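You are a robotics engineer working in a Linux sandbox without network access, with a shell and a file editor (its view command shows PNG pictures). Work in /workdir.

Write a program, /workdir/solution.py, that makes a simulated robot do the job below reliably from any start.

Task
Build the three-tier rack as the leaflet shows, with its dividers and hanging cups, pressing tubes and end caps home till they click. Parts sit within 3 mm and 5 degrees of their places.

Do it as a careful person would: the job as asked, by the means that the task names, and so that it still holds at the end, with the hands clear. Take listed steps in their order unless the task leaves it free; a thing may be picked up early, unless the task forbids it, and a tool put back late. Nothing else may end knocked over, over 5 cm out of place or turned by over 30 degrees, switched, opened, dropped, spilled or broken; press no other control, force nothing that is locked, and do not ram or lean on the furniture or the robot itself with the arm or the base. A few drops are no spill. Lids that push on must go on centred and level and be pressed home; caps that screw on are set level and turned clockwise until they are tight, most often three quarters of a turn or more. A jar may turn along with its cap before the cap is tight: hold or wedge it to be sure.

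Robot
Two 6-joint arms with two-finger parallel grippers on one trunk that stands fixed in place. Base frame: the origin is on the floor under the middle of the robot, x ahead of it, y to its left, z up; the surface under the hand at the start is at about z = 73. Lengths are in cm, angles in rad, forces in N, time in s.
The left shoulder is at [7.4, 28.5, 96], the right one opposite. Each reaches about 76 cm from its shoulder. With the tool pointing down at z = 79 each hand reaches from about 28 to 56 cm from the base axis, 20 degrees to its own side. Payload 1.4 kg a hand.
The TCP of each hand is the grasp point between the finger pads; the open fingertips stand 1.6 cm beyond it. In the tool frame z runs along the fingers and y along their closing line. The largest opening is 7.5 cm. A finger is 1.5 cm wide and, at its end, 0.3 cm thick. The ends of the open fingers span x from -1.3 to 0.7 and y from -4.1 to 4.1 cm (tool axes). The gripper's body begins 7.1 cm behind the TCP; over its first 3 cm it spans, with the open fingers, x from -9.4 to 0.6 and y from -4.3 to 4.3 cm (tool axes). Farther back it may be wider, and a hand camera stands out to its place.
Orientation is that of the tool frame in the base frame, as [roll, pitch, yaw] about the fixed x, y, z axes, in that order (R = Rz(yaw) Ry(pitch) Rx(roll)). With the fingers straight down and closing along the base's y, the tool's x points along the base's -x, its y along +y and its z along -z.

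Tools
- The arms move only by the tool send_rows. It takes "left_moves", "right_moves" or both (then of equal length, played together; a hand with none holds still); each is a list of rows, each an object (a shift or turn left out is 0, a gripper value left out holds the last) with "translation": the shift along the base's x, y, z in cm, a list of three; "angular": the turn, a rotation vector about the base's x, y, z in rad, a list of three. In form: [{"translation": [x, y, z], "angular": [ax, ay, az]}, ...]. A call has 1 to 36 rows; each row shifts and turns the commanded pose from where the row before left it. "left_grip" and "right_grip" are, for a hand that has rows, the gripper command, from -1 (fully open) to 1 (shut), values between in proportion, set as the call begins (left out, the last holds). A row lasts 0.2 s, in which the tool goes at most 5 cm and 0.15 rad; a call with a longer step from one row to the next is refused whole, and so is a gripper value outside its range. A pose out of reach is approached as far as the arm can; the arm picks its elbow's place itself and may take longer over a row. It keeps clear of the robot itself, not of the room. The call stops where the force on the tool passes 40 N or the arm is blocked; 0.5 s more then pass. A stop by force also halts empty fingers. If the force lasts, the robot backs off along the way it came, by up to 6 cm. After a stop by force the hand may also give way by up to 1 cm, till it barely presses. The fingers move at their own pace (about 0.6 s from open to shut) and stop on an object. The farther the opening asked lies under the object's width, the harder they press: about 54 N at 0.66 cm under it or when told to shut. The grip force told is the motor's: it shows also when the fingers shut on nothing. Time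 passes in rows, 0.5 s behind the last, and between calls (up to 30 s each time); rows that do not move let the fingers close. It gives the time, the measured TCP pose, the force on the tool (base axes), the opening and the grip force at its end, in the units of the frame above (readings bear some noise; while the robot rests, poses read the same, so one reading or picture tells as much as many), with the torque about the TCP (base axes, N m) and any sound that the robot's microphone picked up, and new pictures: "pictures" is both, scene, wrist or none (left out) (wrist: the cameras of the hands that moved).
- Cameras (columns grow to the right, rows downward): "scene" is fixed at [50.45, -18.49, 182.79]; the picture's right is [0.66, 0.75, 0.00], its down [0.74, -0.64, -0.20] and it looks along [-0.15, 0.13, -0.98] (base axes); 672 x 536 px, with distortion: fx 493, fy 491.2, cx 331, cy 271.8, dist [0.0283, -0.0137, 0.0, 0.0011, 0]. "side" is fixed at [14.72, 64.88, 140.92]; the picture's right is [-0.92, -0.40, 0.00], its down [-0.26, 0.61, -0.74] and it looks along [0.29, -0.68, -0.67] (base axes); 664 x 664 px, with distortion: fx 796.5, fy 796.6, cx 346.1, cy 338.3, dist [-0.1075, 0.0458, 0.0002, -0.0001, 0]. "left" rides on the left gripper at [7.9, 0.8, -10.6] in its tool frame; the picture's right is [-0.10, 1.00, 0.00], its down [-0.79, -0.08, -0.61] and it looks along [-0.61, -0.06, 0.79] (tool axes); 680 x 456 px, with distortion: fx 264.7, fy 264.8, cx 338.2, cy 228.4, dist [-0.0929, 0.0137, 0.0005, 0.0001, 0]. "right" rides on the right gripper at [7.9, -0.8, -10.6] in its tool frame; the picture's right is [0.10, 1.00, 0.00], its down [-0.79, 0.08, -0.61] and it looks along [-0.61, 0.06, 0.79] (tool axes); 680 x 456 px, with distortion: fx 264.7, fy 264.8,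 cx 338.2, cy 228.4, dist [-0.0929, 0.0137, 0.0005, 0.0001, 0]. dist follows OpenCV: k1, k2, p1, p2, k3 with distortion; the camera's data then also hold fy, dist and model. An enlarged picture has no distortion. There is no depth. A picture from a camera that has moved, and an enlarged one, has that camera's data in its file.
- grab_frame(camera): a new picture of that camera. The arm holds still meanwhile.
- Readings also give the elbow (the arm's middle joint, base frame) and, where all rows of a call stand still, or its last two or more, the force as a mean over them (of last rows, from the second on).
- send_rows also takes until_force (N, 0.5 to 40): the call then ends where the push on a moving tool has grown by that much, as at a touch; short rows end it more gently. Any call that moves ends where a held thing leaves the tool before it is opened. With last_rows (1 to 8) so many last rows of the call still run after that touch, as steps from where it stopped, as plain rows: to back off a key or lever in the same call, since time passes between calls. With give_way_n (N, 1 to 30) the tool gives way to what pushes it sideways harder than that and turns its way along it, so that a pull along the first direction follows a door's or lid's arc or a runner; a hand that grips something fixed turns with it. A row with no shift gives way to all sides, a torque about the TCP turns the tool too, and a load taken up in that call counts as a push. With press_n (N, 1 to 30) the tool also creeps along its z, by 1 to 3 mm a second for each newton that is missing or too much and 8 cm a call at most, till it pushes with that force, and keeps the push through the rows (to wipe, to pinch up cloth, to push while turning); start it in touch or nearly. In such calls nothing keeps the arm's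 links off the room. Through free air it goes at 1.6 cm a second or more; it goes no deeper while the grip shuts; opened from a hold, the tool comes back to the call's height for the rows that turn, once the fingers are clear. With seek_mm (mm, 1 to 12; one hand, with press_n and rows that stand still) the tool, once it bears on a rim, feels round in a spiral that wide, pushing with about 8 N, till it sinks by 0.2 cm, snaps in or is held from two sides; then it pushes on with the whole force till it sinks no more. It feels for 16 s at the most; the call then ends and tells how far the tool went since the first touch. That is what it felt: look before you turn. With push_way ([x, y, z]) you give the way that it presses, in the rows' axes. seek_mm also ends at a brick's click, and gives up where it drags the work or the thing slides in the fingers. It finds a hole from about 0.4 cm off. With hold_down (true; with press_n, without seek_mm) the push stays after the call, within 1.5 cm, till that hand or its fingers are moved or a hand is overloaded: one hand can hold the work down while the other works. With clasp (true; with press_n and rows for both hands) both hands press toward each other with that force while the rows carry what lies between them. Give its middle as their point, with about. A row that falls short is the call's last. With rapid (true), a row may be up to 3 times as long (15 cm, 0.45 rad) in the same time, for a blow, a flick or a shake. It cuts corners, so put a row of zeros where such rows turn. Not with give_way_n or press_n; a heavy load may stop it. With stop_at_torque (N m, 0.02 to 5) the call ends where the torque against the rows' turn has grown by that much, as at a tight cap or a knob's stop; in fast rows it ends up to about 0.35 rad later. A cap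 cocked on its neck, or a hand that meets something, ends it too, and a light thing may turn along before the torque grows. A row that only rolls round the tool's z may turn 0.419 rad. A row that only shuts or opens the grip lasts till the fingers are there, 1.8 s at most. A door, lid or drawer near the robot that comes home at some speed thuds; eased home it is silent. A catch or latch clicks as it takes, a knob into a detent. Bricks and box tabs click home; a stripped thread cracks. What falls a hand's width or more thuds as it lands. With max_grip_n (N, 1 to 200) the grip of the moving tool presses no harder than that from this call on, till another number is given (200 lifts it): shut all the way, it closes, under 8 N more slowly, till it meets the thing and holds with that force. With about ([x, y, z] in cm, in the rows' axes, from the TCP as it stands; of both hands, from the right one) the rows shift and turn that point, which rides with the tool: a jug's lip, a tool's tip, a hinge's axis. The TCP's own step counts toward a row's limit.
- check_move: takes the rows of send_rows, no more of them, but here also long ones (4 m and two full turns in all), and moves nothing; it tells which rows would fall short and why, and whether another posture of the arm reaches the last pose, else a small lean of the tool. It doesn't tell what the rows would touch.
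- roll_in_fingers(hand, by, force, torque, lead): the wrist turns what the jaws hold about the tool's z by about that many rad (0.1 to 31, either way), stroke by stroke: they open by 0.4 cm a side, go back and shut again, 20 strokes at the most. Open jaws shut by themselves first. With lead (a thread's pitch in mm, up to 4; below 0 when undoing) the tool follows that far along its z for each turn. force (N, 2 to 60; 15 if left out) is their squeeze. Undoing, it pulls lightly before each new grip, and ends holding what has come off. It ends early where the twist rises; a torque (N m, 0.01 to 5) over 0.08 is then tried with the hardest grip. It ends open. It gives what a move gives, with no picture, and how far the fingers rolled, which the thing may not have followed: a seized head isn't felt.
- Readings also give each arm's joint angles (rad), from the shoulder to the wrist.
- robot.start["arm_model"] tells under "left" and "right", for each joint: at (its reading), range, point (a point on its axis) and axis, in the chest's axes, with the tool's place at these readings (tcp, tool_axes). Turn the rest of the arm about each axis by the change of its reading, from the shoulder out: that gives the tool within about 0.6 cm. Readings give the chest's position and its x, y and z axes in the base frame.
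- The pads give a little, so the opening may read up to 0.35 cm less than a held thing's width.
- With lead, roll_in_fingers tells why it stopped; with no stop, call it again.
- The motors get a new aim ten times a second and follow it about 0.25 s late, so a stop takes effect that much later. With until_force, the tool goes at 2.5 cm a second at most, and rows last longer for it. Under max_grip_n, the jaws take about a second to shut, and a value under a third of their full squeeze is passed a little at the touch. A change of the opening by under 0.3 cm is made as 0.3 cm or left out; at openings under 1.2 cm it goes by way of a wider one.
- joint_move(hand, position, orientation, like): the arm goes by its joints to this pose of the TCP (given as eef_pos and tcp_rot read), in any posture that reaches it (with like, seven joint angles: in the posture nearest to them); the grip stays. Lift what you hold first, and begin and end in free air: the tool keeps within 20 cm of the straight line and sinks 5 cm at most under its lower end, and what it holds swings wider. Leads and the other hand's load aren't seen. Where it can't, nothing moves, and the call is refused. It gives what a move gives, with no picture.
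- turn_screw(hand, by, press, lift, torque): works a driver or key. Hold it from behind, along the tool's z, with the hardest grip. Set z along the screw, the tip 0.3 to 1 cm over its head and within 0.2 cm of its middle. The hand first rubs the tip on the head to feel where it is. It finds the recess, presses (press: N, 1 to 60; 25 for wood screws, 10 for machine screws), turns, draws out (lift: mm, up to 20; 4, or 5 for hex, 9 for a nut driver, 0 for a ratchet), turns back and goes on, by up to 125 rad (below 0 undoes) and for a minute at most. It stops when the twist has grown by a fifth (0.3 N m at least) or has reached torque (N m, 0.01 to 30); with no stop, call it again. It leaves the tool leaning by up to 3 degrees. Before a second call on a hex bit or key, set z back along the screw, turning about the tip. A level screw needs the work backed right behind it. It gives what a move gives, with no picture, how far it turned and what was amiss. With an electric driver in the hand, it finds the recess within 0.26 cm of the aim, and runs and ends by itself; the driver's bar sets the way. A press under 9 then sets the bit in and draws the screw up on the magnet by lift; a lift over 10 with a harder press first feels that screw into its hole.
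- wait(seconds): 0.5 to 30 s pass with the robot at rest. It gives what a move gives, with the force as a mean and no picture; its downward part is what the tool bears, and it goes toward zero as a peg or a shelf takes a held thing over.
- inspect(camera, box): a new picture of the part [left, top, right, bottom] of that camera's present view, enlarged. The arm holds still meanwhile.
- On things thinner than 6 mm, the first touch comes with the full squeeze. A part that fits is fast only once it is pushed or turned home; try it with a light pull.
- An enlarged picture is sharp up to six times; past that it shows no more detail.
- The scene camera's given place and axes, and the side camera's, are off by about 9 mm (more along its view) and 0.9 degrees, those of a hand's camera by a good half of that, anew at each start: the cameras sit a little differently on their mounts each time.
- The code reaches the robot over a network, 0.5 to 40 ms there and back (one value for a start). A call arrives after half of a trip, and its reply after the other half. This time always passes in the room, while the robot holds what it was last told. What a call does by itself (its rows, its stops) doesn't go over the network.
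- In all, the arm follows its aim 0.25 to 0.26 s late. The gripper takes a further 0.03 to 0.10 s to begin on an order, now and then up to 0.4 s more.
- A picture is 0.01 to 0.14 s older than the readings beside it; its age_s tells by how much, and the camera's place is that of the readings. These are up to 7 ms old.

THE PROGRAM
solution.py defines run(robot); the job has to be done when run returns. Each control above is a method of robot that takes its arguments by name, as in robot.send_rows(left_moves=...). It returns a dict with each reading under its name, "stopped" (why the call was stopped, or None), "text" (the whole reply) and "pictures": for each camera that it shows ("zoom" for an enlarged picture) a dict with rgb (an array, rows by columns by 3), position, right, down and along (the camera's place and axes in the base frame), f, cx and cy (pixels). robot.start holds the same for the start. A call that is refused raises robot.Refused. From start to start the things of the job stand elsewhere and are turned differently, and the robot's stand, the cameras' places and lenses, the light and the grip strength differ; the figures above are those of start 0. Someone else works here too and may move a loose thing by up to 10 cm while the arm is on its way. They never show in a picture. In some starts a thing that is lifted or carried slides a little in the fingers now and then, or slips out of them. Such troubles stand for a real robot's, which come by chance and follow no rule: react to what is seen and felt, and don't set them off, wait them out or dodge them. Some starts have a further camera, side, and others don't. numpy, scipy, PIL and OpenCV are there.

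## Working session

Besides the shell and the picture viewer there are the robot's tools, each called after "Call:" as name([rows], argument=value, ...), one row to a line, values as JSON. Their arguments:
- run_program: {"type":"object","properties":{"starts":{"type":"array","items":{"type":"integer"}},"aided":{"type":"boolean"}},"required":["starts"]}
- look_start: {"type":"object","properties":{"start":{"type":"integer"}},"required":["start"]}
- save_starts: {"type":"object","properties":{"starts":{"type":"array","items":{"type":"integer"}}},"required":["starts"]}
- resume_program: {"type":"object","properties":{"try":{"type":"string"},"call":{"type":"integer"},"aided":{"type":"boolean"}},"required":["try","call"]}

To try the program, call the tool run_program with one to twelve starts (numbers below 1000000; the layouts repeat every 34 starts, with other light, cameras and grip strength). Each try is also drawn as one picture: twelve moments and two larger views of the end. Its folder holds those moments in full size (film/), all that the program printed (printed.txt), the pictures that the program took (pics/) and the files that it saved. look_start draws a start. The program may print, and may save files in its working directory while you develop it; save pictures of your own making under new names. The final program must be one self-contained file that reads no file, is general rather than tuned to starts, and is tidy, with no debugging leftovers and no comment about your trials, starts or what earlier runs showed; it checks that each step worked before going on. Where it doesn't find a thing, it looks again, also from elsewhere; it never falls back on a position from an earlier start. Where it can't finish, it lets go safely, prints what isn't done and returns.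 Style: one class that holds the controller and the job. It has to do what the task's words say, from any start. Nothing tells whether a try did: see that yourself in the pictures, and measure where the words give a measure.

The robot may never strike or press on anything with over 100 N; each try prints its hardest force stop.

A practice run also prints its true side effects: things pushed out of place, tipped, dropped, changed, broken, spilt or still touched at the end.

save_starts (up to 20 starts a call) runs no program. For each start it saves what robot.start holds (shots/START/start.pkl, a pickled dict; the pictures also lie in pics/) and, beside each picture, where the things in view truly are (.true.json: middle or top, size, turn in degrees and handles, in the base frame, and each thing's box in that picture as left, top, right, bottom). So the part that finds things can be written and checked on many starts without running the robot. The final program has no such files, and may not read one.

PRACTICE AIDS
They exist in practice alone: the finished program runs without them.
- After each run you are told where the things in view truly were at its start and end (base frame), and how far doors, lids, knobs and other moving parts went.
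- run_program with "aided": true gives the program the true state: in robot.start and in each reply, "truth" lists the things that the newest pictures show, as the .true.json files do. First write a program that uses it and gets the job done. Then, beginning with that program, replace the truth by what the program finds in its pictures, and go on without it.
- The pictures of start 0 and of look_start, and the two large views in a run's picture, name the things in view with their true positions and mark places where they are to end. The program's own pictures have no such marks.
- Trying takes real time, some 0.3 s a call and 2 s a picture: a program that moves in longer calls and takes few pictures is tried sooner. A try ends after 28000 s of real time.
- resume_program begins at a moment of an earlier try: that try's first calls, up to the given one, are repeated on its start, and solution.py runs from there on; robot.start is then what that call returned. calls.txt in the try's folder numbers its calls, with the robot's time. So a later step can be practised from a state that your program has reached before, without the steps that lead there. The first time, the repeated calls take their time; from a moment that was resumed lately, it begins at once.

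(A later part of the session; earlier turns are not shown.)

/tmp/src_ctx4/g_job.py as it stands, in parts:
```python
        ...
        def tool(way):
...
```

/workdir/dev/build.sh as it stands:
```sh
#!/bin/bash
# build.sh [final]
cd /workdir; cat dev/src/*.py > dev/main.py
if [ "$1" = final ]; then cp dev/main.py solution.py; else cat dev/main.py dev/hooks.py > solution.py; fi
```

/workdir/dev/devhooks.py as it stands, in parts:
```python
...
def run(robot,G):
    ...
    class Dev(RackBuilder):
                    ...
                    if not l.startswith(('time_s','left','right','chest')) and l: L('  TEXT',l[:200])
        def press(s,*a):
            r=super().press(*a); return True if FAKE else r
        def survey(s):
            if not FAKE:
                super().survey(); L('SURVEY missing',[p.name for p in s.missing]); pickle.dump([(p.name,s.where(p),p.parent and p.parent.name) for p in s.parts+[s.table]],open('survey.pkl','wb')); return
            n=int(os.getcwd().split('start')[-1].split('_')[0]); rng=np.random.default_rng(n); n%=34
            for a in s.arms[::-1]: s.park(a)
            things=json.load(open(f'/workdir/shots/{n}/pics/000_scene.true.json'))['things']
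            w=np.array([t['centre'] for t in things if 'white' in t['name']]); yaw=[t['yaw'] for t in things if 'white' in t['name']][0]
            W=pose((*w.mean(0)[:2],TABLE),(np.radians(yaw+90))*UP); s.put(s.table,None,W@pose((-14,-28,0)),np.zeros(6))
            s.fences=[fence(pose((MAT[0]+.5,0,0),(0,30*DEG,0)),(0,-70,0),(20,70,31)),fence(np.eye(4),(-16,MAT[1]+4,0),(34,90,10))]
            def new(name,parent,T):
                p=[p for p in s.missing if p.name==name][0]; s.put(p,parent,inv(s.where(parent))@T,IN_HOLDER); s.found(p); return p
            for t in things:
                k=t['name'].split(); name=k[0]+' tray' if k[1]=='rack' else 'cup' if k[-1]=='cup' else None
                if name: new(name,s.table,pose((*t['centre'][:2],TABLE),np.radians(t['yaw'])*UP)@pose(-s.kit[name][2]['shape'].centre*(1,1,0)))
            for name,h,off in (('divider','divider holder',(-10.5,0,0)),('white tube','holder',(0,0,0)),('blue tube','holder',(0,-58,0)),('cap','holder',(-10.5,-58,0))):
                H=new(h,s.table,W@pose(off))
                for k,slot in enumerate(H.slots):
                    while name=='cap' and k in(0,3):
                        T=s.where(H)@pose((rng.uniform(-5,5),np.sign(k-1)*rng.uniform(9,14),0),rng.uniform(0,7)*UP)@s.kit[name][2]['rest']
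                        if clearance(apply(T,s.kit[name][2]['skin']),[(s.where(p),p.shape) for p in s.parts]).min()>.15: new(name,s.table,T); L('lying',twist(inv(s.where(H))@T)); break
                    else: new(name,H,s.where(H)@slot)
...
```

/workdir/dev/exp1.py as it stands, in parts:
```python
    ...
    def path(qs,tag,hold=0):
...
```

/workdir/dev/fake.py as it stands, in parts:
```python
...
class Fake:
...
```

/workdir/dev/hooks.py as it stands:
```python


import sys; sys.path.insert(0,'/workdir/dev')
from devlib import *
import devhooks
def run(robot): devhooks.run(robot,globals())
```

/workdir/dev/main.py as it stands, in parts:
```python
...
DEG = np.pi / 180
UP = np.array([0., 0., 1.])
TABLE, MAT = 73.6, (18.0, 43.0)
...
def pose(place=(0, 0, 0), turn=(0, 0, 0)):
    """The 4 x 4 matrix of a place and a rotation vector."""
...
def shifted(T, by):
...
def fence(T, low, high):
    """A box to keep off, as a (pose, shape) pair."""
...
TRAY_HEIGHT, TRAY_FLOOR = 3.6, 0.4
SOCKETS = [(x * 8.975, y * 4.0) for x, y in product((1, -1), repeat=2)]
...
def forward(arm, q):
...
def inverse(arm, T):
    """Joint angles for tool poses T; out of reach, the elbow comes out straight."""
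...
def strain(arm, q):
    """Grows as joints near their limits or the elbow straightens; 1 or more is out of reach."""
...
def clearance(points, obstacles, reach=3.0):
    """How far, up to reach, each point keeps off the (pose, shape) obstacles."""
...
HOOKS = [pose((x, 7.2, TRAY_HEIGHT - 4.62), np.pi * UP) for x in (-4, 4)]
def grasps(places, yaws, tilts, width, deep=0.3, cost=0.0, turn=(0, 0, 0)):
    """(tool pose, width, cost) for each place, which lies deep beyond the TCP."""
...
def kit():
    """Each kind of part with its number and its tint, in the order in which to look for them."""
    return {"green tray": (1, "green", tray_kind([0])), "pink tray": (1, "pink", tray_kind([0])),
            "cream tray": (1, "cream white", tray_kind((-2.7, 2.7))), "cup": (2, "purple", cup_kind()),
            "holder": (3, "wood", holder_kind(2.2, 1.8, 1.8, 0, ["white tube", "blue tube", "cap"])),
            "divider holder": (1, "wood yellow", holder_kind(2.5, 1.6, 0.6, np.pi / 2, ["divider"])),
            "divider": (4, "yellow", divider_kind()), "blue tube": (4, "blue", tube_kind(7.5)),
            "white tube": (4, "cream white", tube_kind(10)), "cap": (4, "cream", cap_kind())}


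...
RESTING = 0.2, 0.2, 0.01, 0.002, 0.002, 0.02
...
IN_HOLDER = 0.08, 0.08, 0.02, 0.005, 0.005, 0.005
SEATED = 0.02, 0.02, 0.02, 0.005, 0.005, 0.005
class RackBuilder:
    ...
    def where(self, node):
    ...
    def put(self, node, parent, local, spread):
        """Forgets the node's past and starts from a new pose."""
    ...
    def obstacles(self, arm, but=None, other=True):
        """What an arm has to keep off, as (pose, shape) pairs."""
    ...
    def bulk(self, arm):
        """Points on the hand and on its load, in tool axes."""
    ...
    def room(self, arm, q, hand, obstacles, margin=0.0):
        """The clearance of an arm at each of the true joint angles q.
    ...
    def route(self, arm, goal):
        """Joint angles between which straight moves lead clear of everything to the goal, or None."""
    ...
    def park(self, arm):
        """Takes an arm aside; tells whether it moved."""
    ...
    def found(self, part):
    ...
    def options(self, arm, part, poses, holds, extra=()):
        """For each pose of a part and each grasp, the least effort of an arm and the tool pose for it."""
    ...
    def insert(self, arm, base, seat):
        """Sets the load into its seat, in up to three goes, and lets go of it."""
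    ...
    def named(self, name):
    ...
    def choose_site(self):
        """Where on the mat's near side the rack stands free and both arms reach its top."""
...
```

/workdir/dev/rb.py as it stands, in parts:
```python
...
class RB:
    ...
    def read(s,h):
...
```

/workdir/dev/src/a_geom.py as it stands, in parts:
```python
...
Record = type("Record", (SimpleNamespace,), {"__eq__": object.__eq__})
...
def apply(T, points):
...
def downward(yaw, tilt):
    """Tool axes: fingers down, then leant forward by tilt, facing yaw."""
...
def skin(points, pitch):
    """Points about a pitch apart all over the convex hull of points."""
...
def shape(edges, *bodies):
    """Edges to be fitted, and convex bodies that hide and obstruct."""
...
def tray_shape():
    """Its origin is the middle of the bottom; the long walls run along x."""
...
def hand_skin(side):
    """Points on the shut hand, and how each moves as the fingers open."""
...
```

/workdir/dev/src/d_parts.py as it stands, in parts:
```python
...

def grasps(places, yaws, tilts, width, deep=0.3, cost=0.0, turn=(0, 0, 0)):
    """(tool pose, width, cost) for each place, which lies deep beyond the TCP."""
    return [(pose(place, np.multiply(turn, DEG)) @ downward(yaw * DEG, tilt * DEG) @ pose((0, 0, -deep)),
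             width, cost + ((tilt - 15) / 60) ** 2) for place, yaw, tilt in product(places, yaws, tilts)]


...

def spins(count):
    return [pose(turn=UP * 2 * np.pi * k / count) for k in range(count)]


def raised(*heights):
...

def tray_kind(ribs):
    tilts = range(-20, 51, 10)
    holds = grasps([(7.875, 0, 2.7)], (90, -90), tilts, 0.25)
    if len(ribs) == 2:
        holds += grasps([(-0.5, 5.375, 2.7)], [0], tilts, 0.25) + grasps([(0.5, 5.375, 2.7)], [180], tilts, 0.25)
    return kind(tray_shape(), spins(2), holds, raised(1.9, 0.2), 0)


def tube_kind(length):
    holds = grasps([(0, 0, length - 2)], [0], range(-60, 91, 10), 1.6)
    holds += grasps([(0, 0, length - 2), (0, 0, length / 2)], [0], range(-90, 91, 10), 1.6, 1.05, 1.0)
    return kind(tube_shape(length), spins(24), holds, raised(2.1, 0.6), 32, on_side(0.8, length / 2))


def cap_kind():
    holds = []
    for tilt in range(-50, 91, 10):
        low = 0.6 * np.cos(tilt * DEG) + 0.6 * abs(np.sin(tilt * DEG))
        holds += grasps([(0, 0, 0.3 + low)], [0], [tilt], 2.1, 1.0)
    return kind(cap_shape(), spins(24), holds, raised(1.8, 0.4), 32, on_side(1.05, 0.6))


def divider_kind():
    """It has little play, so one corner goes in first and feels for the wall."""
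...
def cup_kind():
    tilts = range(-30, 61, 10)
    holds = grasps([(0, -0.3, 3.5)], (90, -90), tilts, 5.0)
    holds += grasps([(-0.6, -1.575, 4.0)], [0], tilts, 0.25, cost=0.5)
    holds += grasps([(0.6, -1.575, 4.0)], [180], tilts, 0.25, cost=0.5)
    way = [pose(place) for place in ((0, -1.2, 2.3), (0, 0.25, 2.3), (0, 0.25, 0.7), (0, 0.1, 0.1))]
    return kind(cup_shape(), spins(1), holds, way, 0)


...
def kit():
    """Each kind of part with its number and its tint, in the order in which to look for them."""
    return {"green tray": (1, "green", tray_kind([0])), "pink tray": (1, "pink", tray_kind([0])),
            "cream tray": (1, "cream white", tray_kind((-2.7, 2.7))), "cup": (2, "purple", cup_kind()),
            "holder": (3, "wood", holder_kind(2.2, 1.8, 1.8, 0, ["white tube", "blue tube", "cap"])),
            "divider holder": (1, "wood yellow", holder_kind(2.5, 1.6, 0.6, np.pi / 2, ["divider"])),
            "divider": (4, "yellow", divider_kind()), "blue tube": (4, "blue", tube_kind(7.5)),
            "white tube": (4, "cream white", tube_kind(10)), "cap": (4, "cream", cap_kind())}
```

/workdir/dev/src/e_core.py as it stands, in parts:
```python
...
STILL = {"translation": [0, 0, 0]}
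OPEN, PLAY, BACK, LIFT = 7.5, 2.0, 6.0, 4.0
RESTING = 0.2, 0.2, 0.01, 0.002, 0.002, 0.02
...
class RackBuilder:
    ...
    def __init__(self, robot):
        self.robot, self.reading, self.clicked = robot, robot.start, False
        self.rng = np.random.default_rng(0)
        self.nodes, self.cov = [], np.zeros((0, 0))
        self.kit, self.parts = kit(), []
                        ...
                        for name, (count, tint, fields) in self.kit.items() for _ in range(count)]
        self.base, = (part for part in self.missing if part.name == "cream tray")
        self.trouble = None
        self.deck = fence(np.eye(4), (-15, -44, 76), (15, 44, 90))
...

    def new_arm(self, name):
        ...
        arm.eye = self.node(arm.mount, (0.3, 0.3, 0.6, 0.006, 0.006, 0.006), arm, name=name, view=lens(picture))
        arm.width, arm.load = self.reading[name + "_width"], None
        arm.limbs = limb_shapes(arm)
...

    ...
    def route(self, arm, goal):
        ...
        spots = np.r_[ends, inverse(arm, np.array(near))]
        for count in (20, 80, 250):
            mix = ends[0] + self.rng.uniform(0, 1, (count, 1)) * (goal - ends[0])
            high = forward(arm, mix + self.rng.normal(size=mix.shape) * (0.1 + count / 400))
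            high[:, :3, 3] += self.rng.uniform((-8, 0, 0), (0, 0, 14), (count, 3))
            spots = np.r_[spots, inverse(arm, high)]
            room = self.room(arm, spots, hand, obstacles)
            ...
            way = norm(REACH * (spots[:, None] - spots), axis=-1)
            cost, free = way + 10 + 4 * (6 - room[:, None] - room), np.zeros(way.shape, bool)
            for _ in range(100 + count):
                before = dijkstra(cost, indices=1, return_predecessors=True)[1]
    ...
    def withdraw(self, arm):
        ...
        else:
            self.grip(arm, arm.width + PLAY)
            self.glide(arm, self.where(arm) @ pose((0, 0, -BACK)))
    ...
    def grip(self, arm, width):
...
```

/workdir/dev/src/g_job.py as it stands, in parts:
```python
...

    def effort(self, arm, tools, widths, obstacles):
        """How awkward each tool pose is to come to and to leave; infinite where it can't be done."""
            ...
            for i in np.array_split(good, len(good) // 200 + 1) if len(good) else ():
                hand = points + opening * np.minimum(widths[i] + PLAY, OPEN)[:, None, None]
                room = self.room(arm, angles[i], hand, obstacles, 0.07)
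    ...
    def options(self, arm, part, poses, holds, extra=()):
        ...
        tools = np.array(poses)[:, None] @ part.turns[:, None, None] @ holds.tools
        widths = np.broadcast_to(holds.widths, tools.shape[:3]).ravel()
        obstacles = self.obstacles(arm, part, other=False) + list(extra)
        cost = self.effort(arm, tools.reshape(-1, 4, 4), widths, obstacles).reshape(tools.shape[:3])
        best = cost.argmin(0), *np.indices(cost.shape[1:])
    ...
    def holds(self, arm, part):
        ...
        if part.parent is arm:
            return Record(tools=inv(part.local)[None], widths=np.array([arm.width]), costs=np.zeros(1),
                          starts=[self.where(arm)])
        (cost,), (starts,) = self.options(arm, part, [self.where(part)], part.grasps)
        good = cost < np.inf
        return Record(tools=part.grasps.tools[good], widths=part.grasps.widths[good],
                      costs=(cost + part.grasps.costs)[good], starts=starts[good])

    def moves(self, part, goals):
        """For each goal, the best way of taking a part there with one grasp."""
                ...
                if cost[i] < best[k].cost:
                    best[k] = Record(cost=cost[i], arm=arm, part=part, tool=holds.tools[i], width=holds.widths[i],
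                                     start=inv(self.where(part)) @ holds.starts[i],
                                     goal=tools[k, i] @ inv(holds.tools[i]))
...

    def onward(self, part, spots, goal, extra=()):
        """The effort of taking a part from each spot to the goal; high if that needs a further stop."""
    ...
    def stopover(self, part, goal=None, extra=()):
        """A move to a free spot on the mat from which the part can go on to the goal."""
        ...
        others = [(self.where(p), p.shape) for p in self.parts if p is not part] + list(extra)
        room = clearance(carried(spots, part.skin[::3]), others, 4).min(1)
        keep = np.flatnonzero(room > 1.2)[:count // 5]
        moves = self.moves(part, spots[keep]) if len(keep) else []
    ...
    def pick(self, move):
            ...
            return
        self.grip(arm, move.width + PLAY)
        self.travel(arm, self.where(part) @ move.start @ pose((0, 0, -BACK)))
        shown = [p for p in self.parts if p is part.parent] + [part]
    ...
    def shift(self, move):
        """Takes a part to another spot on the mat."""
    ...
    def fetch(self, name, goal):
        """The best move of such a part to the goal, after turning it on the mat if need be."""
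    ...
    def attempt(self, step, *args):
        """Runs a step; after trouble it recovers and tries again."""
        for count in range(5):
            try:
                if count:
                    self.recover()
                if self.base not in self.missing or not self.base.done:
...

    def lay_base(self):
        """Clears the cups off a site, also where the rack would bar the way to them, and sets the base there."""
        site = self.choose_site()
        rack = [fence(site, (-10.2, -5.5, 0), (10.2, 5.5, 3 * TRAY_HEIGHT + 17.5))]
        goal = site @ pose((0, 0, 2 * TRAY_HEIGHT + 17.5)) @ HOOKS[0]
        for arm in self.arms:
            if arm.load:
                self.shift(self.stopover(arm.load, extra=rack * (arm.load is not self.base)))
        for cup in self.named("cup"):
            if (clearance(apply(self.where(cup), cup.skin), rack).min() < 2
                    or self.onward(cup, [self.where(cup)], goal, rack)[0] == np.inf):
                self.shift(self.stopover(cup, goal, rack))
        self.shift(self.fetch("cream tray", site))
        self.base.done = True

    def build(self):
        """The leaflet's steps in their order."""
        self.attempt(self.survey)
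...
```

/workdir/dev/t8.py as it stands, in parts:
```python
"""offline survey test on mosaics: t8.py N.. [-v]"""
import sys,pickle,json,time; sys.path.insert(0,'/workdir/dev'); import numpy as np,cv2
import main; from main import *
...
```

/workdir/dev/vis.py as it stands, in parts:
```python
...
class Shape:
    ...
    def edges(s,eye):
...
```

```bash
cd /workdir && cat > dev/state.py <<'E'
"""synthetic states for planner tests"""
import sys,json,pickle; sys.path.insert(0,'/workdir/dev'); import numpy as np
from main import *; from fake import Fake
np.set_printoptions(precision=2,suppress=True,linewidth=190)
class D(RackBuilder):
    def note(s,*a): pass
def make(n,upto=99):
    s=D(Fake(n))
    for a in s.arms[::-1]: s.park(a)
    things=json.load(open(f'/workdir/shots/{n}/pics/000_scene.true.json'))['things']
    w=np.array([t['centre'] for t in things if 'white' in t['name']]); yaw=[t['yaw'] for t in things if 'white' in t['name']][0]
    W=pose((*w.mean(0)[:2],TABLE),(np.radians(yaw+90))*UP); s.put(s.table,None,W@pose((-14,-28,0)),np.zeros(6))
    s.fences=[fence(pose((MAT[0]+.5,0,0),(0,30*DEG,0)),(0,-70,0),(20,70,31)),fence(np.eye(4),(-16,MAT[1]+4,0),(34,90,10))]
    def new(name,parent,T):
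        p=[p for p in s.missing if p.name==name][0]; s.put(p,parent,inv(s.where(parent))@T,IN_HOLDER); s.found(p); return p
    for t in things:
        k=t['name'].split(); name=k[0]+' tray' if k[1]=='rack' else 'cup' if k[-1]=='cup' else None
        if name: new(name,s.table,pose((*t['centre'][:2],TABLE),np.radians(t['yaw'])*UP)@pose(-s.kit[name][2]['shape'].centre*(1,1,0)))
    for name,h,off in (('divider','divider holder',(-10.5,0,0)),('white tube','holder',(0,0,0)),('blue tube','holder',(0,-58,0)),('cap','holder',(-10.5,-58,0))):
        H=new(h,s.table,W@pose(off))
        for slot in H.slots: new(name,H,s.where(H)@slot)
    s.H=H; site=s.choose_site(); steps=[('cream tray',inv(s.where(s.table))@site)]
    for ribs,post,L,tray in (((-2.7,2.7),"white tube",10,"green tray"),([0],"blue tube",7.5,"pink tray"),([0],"cap",0,None)):
        steps+=[('divider',pose((x,0,TRAY_FLOOR))) for x in ribs]+[(post,pose((*c,TRAY_HEIGHT))) for c in SOCKETS]+[(tray,pose((0,0,TRAY_HEIGHT+L)))]*bool(tray)
    base=s.table
    for name,T in steps[:upto]:
        p=s.named(name)[0]; s.put(p,base,T,SEATED); p.done=True
        if 'tray' in name: base=p
    return s,base
E
cat > /tmp/t.py <<'E'
from state import *
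for n in (6,11,2,4):
    s,base=make(n,13); p,=s.named('pink tray'); goal=s.where(base)@pose((0,0,11.1)); print(n,goal[:3,3])
    for arm in s.arms:
        c,tools=s.options(arm,p,[goal],p.grasps); print(arm.name,c[0]); 
        T=(goal@p.turns[:,None]@p.grasps.tools); q=inverse(arm,T.reshape(-1,4,4)); print('  strain',np.maximum(strain(arm,q),strain(arm,inverse(arm,shifted(T.reshape(-1,4,4),6*UP)))).reshape(2,-1).min(0))
E
cd dev && python3 /tmp/t.py 2>&1 | head -3; cp /tmp/t.py t9.py; python3 t9.py
```

```text
Traceback (most recent call last):
  File "/tmp/t.py", line 1, in <module>
    from state import *
6 [34.  -1.  98.3]
left [ inf  inf  inf  inf  inf  inf 0.37  inf  inf  inf  inf 0.55 0.04 0.04]
  strain [3.66 4.31 4.85 4.   3.61 3.61 0.17 5.53 6.57 2.9  1.14 0.25 0.   0.  ]
right [ inf  inf  inf 1.98 0.41 0.04 0.04  inf  inf  inf  inf  inf 1.82 0.11]
  strain [5.77 5.42 2.51 0.97 0.19 0.   0.   4.17 4.86 5.02 4.14 3.6  0.89 0.03]
11 [34.  -1.  98.3]
left [ inf  inf  inf  inf  inf  inf 0.38  inf  inf  inf  inf 0.55 0.04 0.04]
  strain [3.65 4.31 4.85 4.   3.6  3.6  0.17 5.53 6.57 2.89 1.14 0.25 0.   0.  ]
right [ inf  inf  inf 1.97 0.41 0.04 0.04  inf  inf  inf  inf  inf 1.79 0.11]
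  strain [5.77 5.37 2.49 0.96 0.18 0.   0.   4.16 4.86 5.02 4.14 3.6  0.88 0.03]
2 [41.5 -7.  98.3]
left [ inf  inf  inf  inf  inf  inf  inf  inf  inf  inf  inf  inf 0.11 0.04]
  strain [4.1  4.74 3.75 3.61 3.61 3.61 3.61 4.22 5.31 4.72 3.61 1.45 0.04 0.  ]
right [ inf  inf  inf 2.   0.15 0.04 0.04  inf  inf  inf  inf  inf 0.28 0.04]
  strain [5.46 6.85 3.97 0.98 0.06 0.   0.   7.22 5.83 4.6  3.61 3.61 0.12 0.  ]
4 [34.  -2.  98.3]
left [ inf  inf  inf  inf  inf  inf 0.65  inf  inf  inf  inf 0.64 0.04 0.04]
  strain [3.45 4.08 4.76 3.93 3.61 3.61 0.31 5.41 6.43 3.17 1.26 0.3  0.   0.  ]
right [ inf  inf  inf 1.84 0.36 0.04 0.04  inf  inf  inf  inf  inf 1.32 0.06]
  strain [5.9  4.98 2.36 0.9  0.16 0.   0.   4.46 5.17 5.11 4.21 3.6  0.64 0.01]
```

```bash
cd /workdir && python3 - <<'E'
def sub(f,a,b,cnt=1):
    s=open(f).read(); assert a in s,(f,a); open(f,'w').write(s.replace(a,b,cnt))
d='dev/src/d_parts.py'
s=open(d).read()
a,b=s.index('def grasps'),s.index('def spins')
s=s[:a]+'''def grasps(places, yaws, tilts, width, deep=0.3, cost=0.0, turn=(0, 0, 0), play=2.0):
    """(tool pose, width, opening, cost) for each place, which lies deep beyond the TCP."""
    return [(pose(place, np.multiply(turn, DEG)) @ downward(yaw * DEG, tilt * DEG) @ pose((0, 0, -deep)),
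             width, width + play, cost + ((tilt - 15) / 60) ** 2)
            for place, yaw, tilt in product(places, yaws, tilts)]


def kind(body, turns, holds, way, force, rest=np.eye(4), ribs=()):
    """A kind of part.

    turns are the poses in which it looks the same, and holds its grasps. It
    goes into its seat through the poses of way, and clicks at less than force
    if that is not zero. By itself it lies on the mat as rest has it.
    """
    points, opening = hand_skin(1)
    own = [(np.eye(4), body), *ribs]
    holds = [hold for hold in holds
             if clearance(apply(hold[0], points + opening * (hold[1] + 1.2)), own).min() > 0.3]
    tools, widths, openings, costs = map(np.array, zip(*holds))
    return dict(shape=body, skin=skin(body.points, 1.0), turns=np.array(turns), way=way, force=force,
                rest=rest, grasps=Record(tools=tools, widths=widths, openings=openings, costs=costs))


'''+s[b:]
a,b=s.index('def tray_kind'),s.index('def tube_kind')
s=s[:a]+'''def tray_kind(ribs, between):
    """It is taken by an end wall, or by a long wall between the dividers' ribs."""
    tilts = range(-20, 51, 10)
    holds = grasps([(7.875, 0, 2.7)], (90, -90), tilts, 0.25)
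    for x, (sign, yaw) in product(between, ((1, 0), (-1, 180))):
        holds += grasps([(sign * x, 5.375, 2.7)], [yaw], tilts, 0.25, cost=abs(x) / 10)
    ribs = [fence(pose((x, 5, 0)), (-0.55, -1, 0), (0.55, 0.3, 3.4)) for x in ribs]
    return kind(tray_shape(), spins(2), holds, raised(1.9, 0.2), 0, ribs=ribs)


'''+s[b:]
s=s.replace('''        holds += grasps([(0, 0, 0.3 + low)], [0], [tilt], 2.1, 1.0)
''','''        holds += grasps([(0, 0, 0.3 + low)], [0], [tilt], 2.1, 1.0)
        holds += grasps([(0, 0, 0.3 + low)], [0], [tilt], 2.1, 1.15, 1.5, play=0.9) if tilt > 20 else []
    for play, cost in (2, 1), (0.9, 2):
        holds += grasps([(0, 0, 0.3)], (0, 180), [0], 3.0, 1.15, cost, (90, 0, 0), play)
''').replace('def cap_kind():\n','def cap_kind():\n    """It is taken by its head; lying in a tight spot, also with little play or by its two ends."""\n')
s=s.replace('tray_kind([0])','tray_kind([0], (2.8, -3.6))').replace('tray_kind((-2.7, 2.7))','tray_kind((-2.7, 2.7), [-0.5])')
open(d,'w').write(s)
f='dev/src/g_job.py'
sub(f,'def effort(self, arm, tools, widths, obstacles)','def effort(self, arm, tools, openings, obstacles)')
sub(f,'np.minimum(widths[i] + PLAY, OPEN)[:, None, None]','openings[i, None, None]')
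sub(f,'''widths = np.broadcast_to(holds.widths, tools.shape[:3]).ravel()''','''openings = np.broadcast_to(holds.openings, tools.shape[:3]).ravel()''')
sub(f,'tools.reshape(-1, 4, 4), widths, obstacles','tools.reshape(-1, 4, 4), openings, obstacles')
sub(f,'''widths=np.array([arm.width]), costs=np.zeros(1),
                          starts=[self.where(arm)])''','''widths=[arm.width], openings=[arm.opening], costs=np.zeros(1),
                          starts=[self.where(arm)])''')
sub(f,'''        good = cost < np.inf
        return Record(tools=part.grasps.tools[good], widths=part.grasps.widths[good],
                      costs=(cost + part.grasps.costs)[good], starts=starts[good])''','''        cost += part.grasps.costs + self.variety * self.rng.random(len(cost))
        fields = dict(vars(part.grasps), costs=cost, starts=starts)
        return Record(**{name: values[cost < np.inf] for name, values in fields.items()})''')
sub(f,'''width=holds.widths[i],
                                     start=''','''width=holds.widths[i],
                                     opening=holds.openings[i], start=''')
sub(f,'''        self.grip(arm, move.width + PLAY)
''','''        arm.opening = move.opening
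        self.grip(arm, arm.opening)
''')
sub(f,'''        for count in range(5):
            try:
''','''        for count in range(5):
            self.variety = 0.5 * count
            try:
''')
f='dev/src/e_core.py'
sub(f,'self.grip(arm, arm.width + PLAY)','self.grip(arm, max(arm.opening, arm.width))')
sub(f,'OPEN, PLAY, BACK, LIFT = 7.5, 2.0, 6.0, 4.0','OPEN, BACK, LIFT = 7.5, 6.0, 4.0')
sub(f,'self.trouble = None','self.trouble, self.variety = None, 0')
sub(f,'''arm.width, arm.load = self.reading[name + "_width"], None''','''arm.width = arm.opening = self.reading[name + "_width"]
        arm.load = None''')
E
dev/build.sh; cat > dev/t9.py <<'E'
from state import *
K=kit(); print({k:len(v[2]['grasps'].costs) for k,v in K.items() if 'grasps' in v[2]})
for n in (0,1,6,11,2,4):
    s,base=make(n,13); p,=s.named('pink tray'); goal=s.where(base)@pose((0,0,11.1)); m,=s.moves(p,[goal]); print(n,m.cost,m.cost<99 and (m.arm.name,m.tool[:3,3],m.tool[:3,2]))
s,base=make(0,0)
for c in s.named('cup'): print([len(s.holds(a,c).costs) for a in s.arms], s.where(c)[:3,3])
E
cd dev; python3 t9.py
```

```text
{'green tray': 44, 'pink tray': 44, 'cream tray': 24, 'cup': 30, 'divider': 15, 'blue tube': 54, 'white tube': 54, 'cap': 26}
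0 0.5833506413850387 ('right', array([2.61, 5.38, 2.93]), array([ 0.64,  0.  , -0.77]))
1 1.2150815843673726 ('right', array([2.65, 5.38, 2.96]), array([ 0.5 ,  0.  , -0.87]))
6 0.9610970654176632 ('left', array([3.79, 5.38, 2.93]), array([-0.64,  0.  , -0.77]))
11 0.835970375210011 ('right', array([2.61, 5.38, 2.93]), array([ 0.64,  0.  , -0.77]))
2 0.3033699564426324 ('right', array([ 7.88, -0.19,  2.93]), array([ 0.  ,  0.64, -0.77]))
4 1.0052517213960337 ('right', array([2.65, 5.38, 2.96]), array([ 0.5 ,  0.  , -0.87]))
[7, 6] [23.84 -1.55 73.6 ]
[0, 0] [ 18.69 -14.36  73.6 ]
```

```bash
cd /workdir && python3 - <<'E'
d='dev/src/d_parts.py'
s=open(d).read()
s=s.replace('''    holds += grasps([(-0.6, -1.575, 4.0)], [0], tilts, 0.25, cost=0.5)
    holds += grasps([(0.6, -1.575, 4.0)], [180], tilts, 0.25, cost=0.5)
''','''    for sign in (1, -1):
        holds += grasps([(-0.6 * sign, -1.575, 4.0)], [90 - 90 * sign], tilts, 0.25, cost=0.5)
        holds += grasps([(x, -0.35 * sign, 4.0) for x in (2.385, -2.385)], [90 * sign], tilts, 0.25, 0.9, 1.0)
''')
open(d,'w').write(s)
E
dev/build.sh; cat > dev/t9.py <<'E'
from state import *
K=kit(); g=K['cup'][2]['grasps']; print(len(g.costs))
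s,base=make(0,0); c=s.named('cup')[1]
for a in s.arms:
    T=s.where(c)@g.tools; q=inverse(a,T); pts,op=hand_skin(a.side); st=np.maximum(strain(a,q),strain(a,inverse(a,shifted(T,6*UP))))
    r=s.room(a,q,pts+op*g.openings[:,None,None],s.obstacles(a,c,False),.07); r0=s.room(a,q,pts+op*g.openings[:,None,None],s.obstacles(a,c,False))
    for i in np.flatnonzero(st<1.3): print(a.name,g.tools[i][:3,3],g.tools[i][:3,2],g.widths[i],'%.2f %.2f %.2f'%(st[i],r[i],r0[i]))
print([len(s.holds(a,c).costs) for a in s.arms])
E
cd dev; python3 t9.py
```

```text
38
left [-0.  -0.3  3.8] [ 0. -0. -1.] 5.0 0.28 -3.46 -2.68
left [-0.   -0.25  3.8 ] [ 0.   -0.17 -0.98] 5.0 0.00 -3.43 -2.66
left [-0.   -0.2   3.78] [ 0.   -0.34 -0.94] 5.0 0.00 -3.35 -2.63
left [-0.   -0.15  3.76] [ 0.   -0.5  -0.87] 5.0 0.00 -3.32 -2.60
left [-0.   -0.11  3.73] [ 0.   -0.64 -0.77] 5.0 0.00 -3.23 -2.56
left [-0.   -0.07  3.69] [ 0.   -0.77 -0.64] 5.0 0.00 -3.09 -2.50
left [-0.   -0.04  3.65] [ 0.   -0.87 -0.5 ] 5.0 0.00 -3.06 -2.48
left [-0.55 -1.57  4.3 ] [-0.17  0.   -0.98] 0.25 0.41 -1.19 -0.47
left [-0.6  -1.57  4.3 ] [ 0.  0. -1.] 0.25 0.08 -2.37 -1.50
left [-0.65 -1.57  4.3 ] [ 0.17  0.   -0.98] 0.25 0.00 -4.32 -3.45
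left [-0.7  -1.57  4.28] [ 0.34  0.   -0.94] 0.25 0.00 -6.55 -5.68
left [-0.75 -1.57  4.26] [ 0.5   0.   -0.87] 0.25 0.00 -7.49 -6.75
left [ 0.55 -1.57  4.3 ] [ 0.17 -0.   -0.98] 0.25 0.05 -7.10 -6.40
left [ 0.6  -1.57  4.3 ] [-0.  0. -1.] 0.25 0.16 -6.00 -5.30
left [ 0.65 -1.57  4.3 ] [-0.17  0.   -0.98] 0.25 0.35 -4.72 -4.06
left [ 0.7  -1.57  4.28] [-0.34  0.   -0.94] 0.25 0.65 -3.23 -2.57
left [2.38 0.35 4.9 ] [ 0. -0. -1.] 0.25 0.45 0.50 1.32
left [-2.38  0.35  4.9 ] [ 0. -0. -1.] 0.25 0.18 -4.16 -3.45
right [ 0.   -0.15  3.76] [-0.   -0.5  -0.87] 5.0 0.00 -3.08 -2.47
right [ 0.   -0.2   3.78] [-0.   -0.34 -0.94] 5.0 0.00 -3.09 -2.49
right [ 0.   -0.25  3.8 ] [-0.   -0.17 -0.98] 5.0 0.00 -3.11 -2.51
right [-0.  -0.3  3.8] [ 0.  0. -1.] 5.0 0.00 -3.13 -2.53
right [-0.   -0.35  3.8 ] [ 0.    0.17 -0.98] 5.0 0.00 -3.15 -2.55
right [-0.   -0.4   3.78] [ 0.    0.34 -0.94] 5.0 0.13 -3.12 -2.58
right [-0.   -0.45  3.76] [ 0.    0.5  -0.87] 5.0 0.49 -3.15 -2.60
right [-0.   -0.49  3.73] [ 0.    0.64 -0.77] 5.0 0.97 -3.14 -2.61
right [ 0.   -0.45  3.76] [-0.    0.5  -0.87] 5.0 1.10 -3.51 -2.73
right [ 0.   -0.4   3.78] [-0.    0.34 -0.94] 5.0 1.19 -3.50 -2.72
right [-0.55 -1.57  4.3 ] [-0.17  0.   -0.98] 0.25 0.00 -1.19 -0.47
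right [-0.6  -1.57  4.3 ] [ 0.  0. -1.] 0.25 0.00 -2.37 -1.50
right [-0.65 -1.57  4.3 ] [ 0.17  0.   -0.98] 0.25 0.02 -4.33 -3.45
right [-0.7  -1.57  4.28] [ 0.34  0.   -0.94] 0.25 0.17 -6.55 -5.68
right [-0.75 -1.57  4.26] [ 0.5   0.   -0.87] 0.25 0.41 -7.50 -6.75
right [ 2.38 -0.35  4.9 ] [ 0.  0. -1.] 0.25 0.00 0.82 1.45
right [ 2.38 -0.51  4.89] [ 0.    0.17 -0.98] 0.25 0.00 0.79 1.42
right [-2.38 -0.35  4.9 ] [ 0.  0. -1.] 0.25 0.00 -3.84 -3.32
right [-2.38 -0.51  4.89] [ 0.    0.17 -0.98] 0.25 0.01 -3.86 -3.34
right [ 0.55 -1.57  4.3 ] [ 0.17 -0.   -0.98] 0.25 0.84 -7.11 -6.40
[1, 2]
```

```bash
cd /workdir/dev && cat > t9.py <<'E'
from state import *
import time
rng=np.random.default_rng(0)
for n in (1,3,2,8,13):
    s,base=make(n,15); cap=s.named('cap')[0]; R=[]; t=time.time()
    while len(R)<40:
        L=pose((rng.uniform(-5,5),rng.choice([-1,1])*rng.uniform(9,13),0),rng.uniform(0,7)*UP)@cap.rest; T=s.where(s.H)@L
        g=clearance(apply(T,cap.shape.edges[::3,:3]),[(s.where(p),p.shape) for p in s.parts if p is not cap]).min()
        if g<.1: continue
        s.put(cap,s.table,inv(s.where(s.table))@T,RESTING); h=[s.holds(a,cap) for a in s.arms]
        ms=s.moves(cap,[s.where(base)@pose((*c,3.6)) for c in SOCKETS])
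        R.append((g,min([x.costs.min() for x in h if len(x.costs)]+[99]),sum(m.cost<99 for m in ms),*T[:2,3],np.degrees(np.arctan2(T[1,2],T[0,2]))))
    R=np.array(R); print(n,'nohold',(R[:,1]>90).sum(),'tight',((R[:,1]>2.5)&(R[:,1]<90)).sum(),'direct any',(R[:,2]>0).sum(),'all',(R[:,2]>3).sum(),'%.0fs'%(time.time()-t)); print(R[R[:,1]>90])
E
python3 t9.py
```

```text
1 nohold 3 tight 4 direct any 29 all 25 3s
[[   0.37   99.      0.     41.24  -19.47   22.86]
 [   0.24   99.      0.     40.72  -18.74 -111.25]
 [   0.14   99.      0.     40.6   -40.33  -31.88]]
3 nohold 4 tight 5 direct any 19 all 7 2s
[[   3.     99.      0.     46.67   -7.24 -122.42]
 [   0.51   99.      0.     54.77  -10.08   66.59]
 [   0.21   99.      0.     49.17  -10.3   168.43]
 [   1.2    99.      0.     55.52   -9.1  -164.68]]
2 nohold 4 tight 7 direct any 24 all 15 2s
[[   0.15   99.      0.     58.99  -49.65  -30.4 ]
 [   0.48   99.      0.     59.38  -49.46  -18.27]
 [   1.74   99.      0.     59.58  -28.46   33.25]
 [   0.83   99.      0.     59.5   -28.94 -169.11]]
8 nohold 13 tight 4 direct any 19 all 12 3s
[[   0.95   99.      0.     46.04  -12.73   59.15]
 [   1.2    99.      0.     43.51  -11.96 -132.12]
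 [   0.44   99.      0.     42.11  -14.46 -145.74]
 [   2.27   99.      0.     43.21  -11.52  167.32]
 [   0.87   99.      0.     41.83  -11.29 -170.45]
 [   0.58   99.      0.     41.82  -14.03   47.71]
 [   2.19   99.      0.     43.64  -10.93  -58.58]
 [   1.6    99.      0.     43.33  -11.86 -148.97]
 [   0.16   99.      0.     44.13  -13.41 -161.79]
 [   0.2    99.      0.     42.53  -14.18 -178.1 ]
 [   1.1    99.      0.     41.82  -12.55  -15.7 ]
 [   1.89   99.      0.     45.59  -11.48 -149.88]
 [   1.64   99.      0.     42.65  -11.51  -56.24]]
13 nohold 1 tight 1 direct any 36 all 24 3s
[[  0.66  99.     0.    44.79 -23.2  141.27]]
```

```bash
cd /workdir && python3 - <<'E'
def sub(f,a,b,cnt=1):
    s=open(f).read(); assert a in s,(f,a); open(f,'w').write(s.replace(a,b,cnt))
f='dev/src/g_job.py'
s=open(f).read()
a,b=s.index('    def lay_base'),s.index('    def build')
s=s[:a]+'''    def lay_base(self):
        """Sets the base on its site, after clearing away loose parts that the rack would hem in."""
        site = self.choose_site()
        rack = [fence(site, (-10.2, -5.5, 0), (10.2, 5.5, 3 * TRAY_HEIGHT + 17.5))]
        top = site @ pose((0, 0, 2 * TRAY_HEIGHT + 17.5))
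        goals = {"cup": top @ HOOKS[0], "cap": top @ pose((*SOCKETS[-1], TRAY_HEIGHT))}
        for arm in self.arms:
            if arm.load:
                self.shift(self.stopover(arm.load, extra=rack * (arm.load is not self.base)))
        for part in self.named("cup") + [cap for cap in self.named("cap") if cap.parent is self.table]:
            free, hemmed = (self.taking(part, extra) for extra in ([], rack))
            if clearance(apply(self.where(part), part.skin), rack).min() < 2.5 or hemmed > free + 0.3:
                self.shift(self.stopover(part, goals[part.name], rack))
        self.shift(self.fetch("cream tray", site))
        self.base.done = True

'''+s[b:]
s=s.replace('''    def onward(''','''    def taking(self, part, extra):
        """The least effort of taking a part where it is, with some more obstacles."""
        return min((self.options(arm, part, [self.where(part)], part.grasps, extra)[0] + part.grasps.costs).min()
                   for arm in self.arms)

    def onward(''')
s=s.replace('''keep = np.flatnonzero(room > 1.2)[:count // 5]''','''keep = np.flatnonzero(room > min(2.6, room.max() - 1))[:count // 5]''')
s=s.replace('''part.skin[::3]), others, 4).min(1)
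''','''part.skin[::3]), others, 4).min(1)
''').replace('min(2.6, room.max() - 1)','np.clip(room.max() - 1, 1, 2.6)')
open(f,'w').write(s)
E
dev/build.sh; cat > dev/dry.sh <<'E'
#!/bin/bash
# dry.sh N.. : kinematic dry runs, two at a time
cd /workdir; printf '%s\n' "$@" | xargs -P2 -I{} sh -c 'echo {} $(python3 dev/fake.py {} | sed "s/Not in place.*//; s/cpu.*//") picks $(grep -c PICK /tmp/fake_start{}/log.txt) trouble $(grep -c TROUBLE /tmp/fake_start{}/log.txt)' | sort -n | tr '\n' ';'
E
chmod +x dev/dry.sh; dev/dry.sh $(seq 0 33)
```

```text
0 picks 24 trouble 0;1 picks 29 trouble 4;2 picks 25 trouble 0;3 picks 25 trouble 1;4 picks 23 trouble 0;5 picks 25 trouble 2;6 picks 27 trouble 1;7 picks 24 trouble 0;8 Stopped, as no grasp takes the cup to its place. picks 27 trouble 9;9 picks 23 trouble 0;10 picks 25 trouble 1;11 picks 24 trouble 1;12 picks 24 trouble 0;13 picks 23 trouble 0;14 picks 24 trouble 1;15 picks 23 trouble 0;16 picks 24 trouble 0;17 picks 27 trouble 3;18 picks 24 trouble 0;19 picks 23 trouble 0;20 picks 27 trouble 3;21 picks 23 trouble 0;22 picks 24 trouble 0;23 picks 23 trouble 0;24 picks 25 trouble 0;25 picks 23 trouble 0;26 picks 24 trouble 0;27 picks 23 trouble 0;28 picks 28 trouble 4;29 picks 26 trouble 1;30 picks 23 trouble 0;31 picks 23 trouble 0;32 picks 24 trouble 0;33 picks 24 trouble 0;
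```

```bash
cd /workdir && for n in 1 3 5 6 8 10 11 14 17 20 28 29; do echo == $n; grep -B3 TROUBLE /tmp/fake_start$n/log.txt | grep -E 'PICK|TROUBLE|INSERT' | cut -c12-150 | uniq | head -4; done
```

```text
== 1
TROUBLE the left arm finds no free way
PICK cup left [21.037 -9.739 85.9  ] z [-0. -0. -1.] strain 0.052 cost 0.162 w 0.25 to [24.695 24.851 73.6    0.    -0.    -1.576]
TROUBLE the left arm finds no free way
PICK cup left [21.037 -9.739 85.9  ] z [-0. -0. -1.] strain 0.052 cost 0.04 w 0.25 to [30.563 36.901 73.6    0.     0.    -0.259]
== 3
INSERT cap right [ 40.083  13.092 103.311] z [ 0.908  0.243 -0.342] strain 0.0
TROUBLE the right arm finds no free way
== 5
INSERT cup left [ 28.77   -5.    100.973] z [ 0.766 -0.    -0.643] strain 0.0
TROUBLE the left arm finds no free way
PICK cup left [35.901 15.673 81.298] z [ 0.26  -0.72  -0.643] strain 0.0 cost 0.586 w 5.0 to [29.3   -5.    97.28  -0.     0.    -1.571]
INSERT cup left [ 28.77   -5.    100.973] z [ 0.766 -0.    -0.643] strain 0.0
== 6
TROUBLE the left arm finds no free way
== 8
INSERT cup left [ 25.225  -4.35  101.54 ] z [-0.    -0.5   -0.866] strain 0.0
TROUBLE the left arm finds no free way
PICK cup left [31.104 18.106 81.85 ] z [ 0.142 -0.48  -0.866] strain 0.0 cost 0.382 w 0.25 to [26.8   -5.1   97.28  -0.    -0.    -1.571]
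INSERT cup left [ 25.225  -4.35  101.54 ] z [-0.    -0.5   -0.866] strain 0.0
== 10
INSERT cup right [ 26.307  -1.7   101.01 ] z [ 0.643 -0.    -0.766] strain 0.0
TROUBLE the right arm finds no free way
== 11
INSERT cup left [ 25.225   3.75  101.54 ] z [-0.    -0.5   -0.866] strain 0.0
TROUBLE the left arm finds no free way
== 14
INSERT cup right [ 26.27    1.6   100.973] z [ 0.766 -0.    -0.643] strain 0.0
TROUBLE the right arm finds no free way
== 17
INSERT cap right [ 37.049   2.72  103.069] z [ 0.951  0.255 -0.174] strain 0.0
TROUBLE the right arm finds no free way
INSERT cup right [ 26.27   -2.    100.973] z [ 0.766 -0.    -0.643] strain 0.0
TROUBLE the right arm finds no free way
== 20
INSERT cap right [ 37.092   9.732 103.311] z [ 0.908  0.243 -0.342] strain 0.0
TROUBLE the right arm finds no free way
PICK cap right [ 33.015 -17.2    79.585] z [-0.013  0.342 -0.94 ] strain 0.0 cost 0.433 w 2.1 to [ 38.      9.975 101.9     0.      0.     
INSERT cap right [ 37.092   9.732 103.311] z [ 0.908  0.243 -0.342] strain 0.0
== 28
TROUBLE the right arm finds no free way
PICK cup right [21.474 17.014 81.895] z [ 0.012  0.173 -0.985] strain 0.0 cost 0.295 w 0.25 to [ 25.459 -27.261  73.6     0.     -0.      1
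TROUBLE the right arm finds no free way
PICK cup right [21.474 17.014 81.895] z [ 0.012  0.173 -0.985] strain 0.0 cost 0.04 w 0.25 to [ 28.577 -21.77   73.6     0.     -0.     -1.
== 29
INSERT cup right [ 26.27   -3.    100.973] z [ 0.766 -0.    -0.643] strain 0.0
TROUBLE the right arm finds no free way
```

```bash
cd /workdir && python3 - <<'E'
s=open('dev/devhooks.py').read()
s=s.replace("        def press(s,*a):","""        def route(s,arm,goal):
            r=super().route(arm,goal)
            if r is None:
                ends=np.array([arm.q+arm.bias,goal]); ob=s.obstacles(arm); names=[p.name for p in s.parts+[s.table] if p.parent is not arm]+['deck']+['fence']*len(s.fences)+['arm']*4
                rs=np.array([s.room(arm,ends,s.bulk(arm),[o]) for o in ob]); L('  NOROUTE',arm.name,[(names[i],round(float(rs[i,k]),2)) for k,i in enumerate(rs.argmin(0))],ends[0].round(1),ends[1].round(1),strain(arm,ends))
            return r
        def press(s,*a):""")
open('dev/devhooks.py','w').write(s)
E
dev/dry.sh 1 3 5 6 8 14 17 20 28 >/dev/null;  for n in 1 3 5 6 8 14 17 20 28; do echo == $n; grep NOROUTE /tmp/fake_start$n/log.txt | cut -c20-190 | uniq | head -2; done
```

```text
== 1
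E left [('deck', 1.38), ('mat', 3.0)] [1.2 0.9 1.2 1.1 1.6 0. ] [-0.2  0.2  2.4  0.6  1.6  1. ] [0. 0.]
E left [('cup', 2.62), ('pink tray', 2.23)] [1.2 0.9 1.1 1.2 1.6 0. ] [ 0.5 -0.   2.6  0.6  1.6 -1.1] [0.052 0.   ]
== 3
E right [('green tray', 2.6), ('pink tray', 2.4)] [0.3 1.  1.2 1.  1.2 1.6] [1.1 0.4 1.4 0.3 2.3 0.4] [0. 0.]
== 5
E left [('cream tray', 3.0), ('pink tray', 1.07)] [ 0.2  0.2  2.5 -0.1  0.8 -0.8] [1.2 0.3 1.3 1.2 2.4 1.1] [0.    0.015]
== 6
E left [('deck', 1.38), ('cream tray', 3.0)] [1.2 0.9 1.2 1.1 1.6 0. ] [-0.4  0.2  2.3  0.6  1.6  1.1] [0. 0.]
== 8
E left [('cream tray', 3.0), ('pink tray', 1.08)] [ 0.3  0.1  2.5  0.3  1.1 -0.9] [ 1.   0.2  1.3  1.2  1.3 -0.5] [0.    0.012]
E right [('cream tray', 3.0), ('cream tray', 3.0)] [-1.1  0.1  1.6  1.1  1.6  0. ] [ 1.7 -0.2  1.9  1.3  2.6  1.3] [0.002 0.356]
== 14
E right [('cream tray', 3.0), ('pink tray', 1.07)] [ 0.1  0.3  2.5 -0.3  0.9 -0.6] [1.3 0.1 1.5 1.2 2.4 1.1] [0.    0.024]
== 17
E right [('cream tray', 3.0), ('pink tray', 2.12)] [-0.1  0.6  1.8  0.8  1.4  1. ] [ 1.1 -0.   2.1 -0.3  2.4  0.2] [0. 0.]
E right [('cream tray', 3.0), ('pink tray', 1.07)] [ 0.1  0.4  2.4 -0.5  1.5 -0. ] [ 1.3 -0.   1.7  1.1  2.4  1.1] [0. 0.]
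== 20
E right [('blue tube', 2.21), ('pink tray', 2.4)] [0.1 0.4 2.3 0.4 1.2 1.6] [1.1 0.2 1.6 0.2 2.4 0.4] [0. 0.]
E right [('cream tray', 3.0), ('cream tray', 3.0)] [ 1.7 -0.4  2.2  0.9  2.7  1. ] [ 0.2  1.   1.1  1.   0.9 -1.5] [0.492 0.   ]
== 28
E right [('deck', 1.73), ('green tray', 2.86)] [ 1.3  1.   0.9  1.   1.5 -0.2] [0.4 0.2 2.3 0.6 1.7 1.8] [0.    0.108]
E right [('deck', 1.73), ('mat', 3.0)] [ 1.3  1.   0.9  1.   1.5 -0.2] [ 0.2  0.   2.5  0.6  1.4 -1.7] [0.    0.047]
```

```bash
cd /workdir && python3 - <<'E'
def sub(f,a,b,cnt=1):
    s=open(f).read(); assert a in s,(f,a); open(f,'w').write(s.replace(a,b,cnt))
f='dev/src/e_core.py'
sub(f,'''        for count in (20, 80, 250):
            mix = ends[0] + self.rng.uniform(0, 1, (count, 1)) * (goal - ends[0])
            high = forward(arm, mix + self.rng.normal(size=mix.shape) * (0.1 + count / 400))
            high[:, :3, 3] += self.rng.uniform((-8, 0, 0), (0, 0, 14), (count, 3))
''','''        for count in (20, 80, 250, 500):
            mix = ends[0] + self.rng.uniform(-0.2, 1.2, (count, 1)).clip(0, 1) * (goal - ends[0])
            noise = self.rng.normal(size=mix.shape) * self.rng.uniform(0.05, min(0.1 + count / 400, 0.6), (count, 1))
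            high = forward(arm, mix + noise)
            high[:, :3, 3] += self.rng.uniform((-8, 0, 0), (2, 0, 22), (count, 3))
''')
sub(f,'''            cost, free = way + 10 + 4 * (6 - room[:, None] - room), np.zeros(way.shape, bool)
''','''            cost = way * (1 + way * count / 5000) + 10 + 4 * (6 - room[:, None] - room)
            free = np.zeros(way.shape, bool)
''')
E
dev/build.sh; time dev/dry.sh 1 3 5 6 8 10 11 14 17 20 28 29;  for n in 1 3 5 6 8 10 11 14 17 20 28 29; do grep NOROUTE /tmp/fake_start$n/log.txt | cut -c20-190 | uniq | head -2; tail -1 /tmp/fake_start$n/log.txt; done
```

```text
1 picks 25 trouble 0;3 picks 24 trouble 0;5 picks 23 trouble 0;6 picks 27 trouble 1;8 picks 24 trouble 0;10 picks 24 trouble 0;11 picks 23 trouble 0;14 picks 23 trouble 0;17 picks 24 trouble 0;20 picks 24 trouble 0;28 picks 24 trouble 0;29 picks 25 trouble 0; 533  1104 cpu 25.072
 512  1033 cpu 17.527
 495   985 cpu 17.904
E left [('deck', 1.38), ('cream tray', 3.0)] [1.2 0.9 1.2 1.1 1.6 0. ] [-0.2  0.3  2.3  0.6  1.6 -0.5] [0. 0.]
 543  1127 cpu 24.391
 508  1032 cpu 17.484
 512  1006 cpu 17.83
 513  1042 cpu 16.633
 505  1031 cpu 11.505
 523  1082 cpu 12.261
 506   999 cpu 15.066
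 520  1060 cpu 14.327
 531  1087 cpu 15.708
real	1m49.094s
user	3m24.247s
sys	0m2.355s
```

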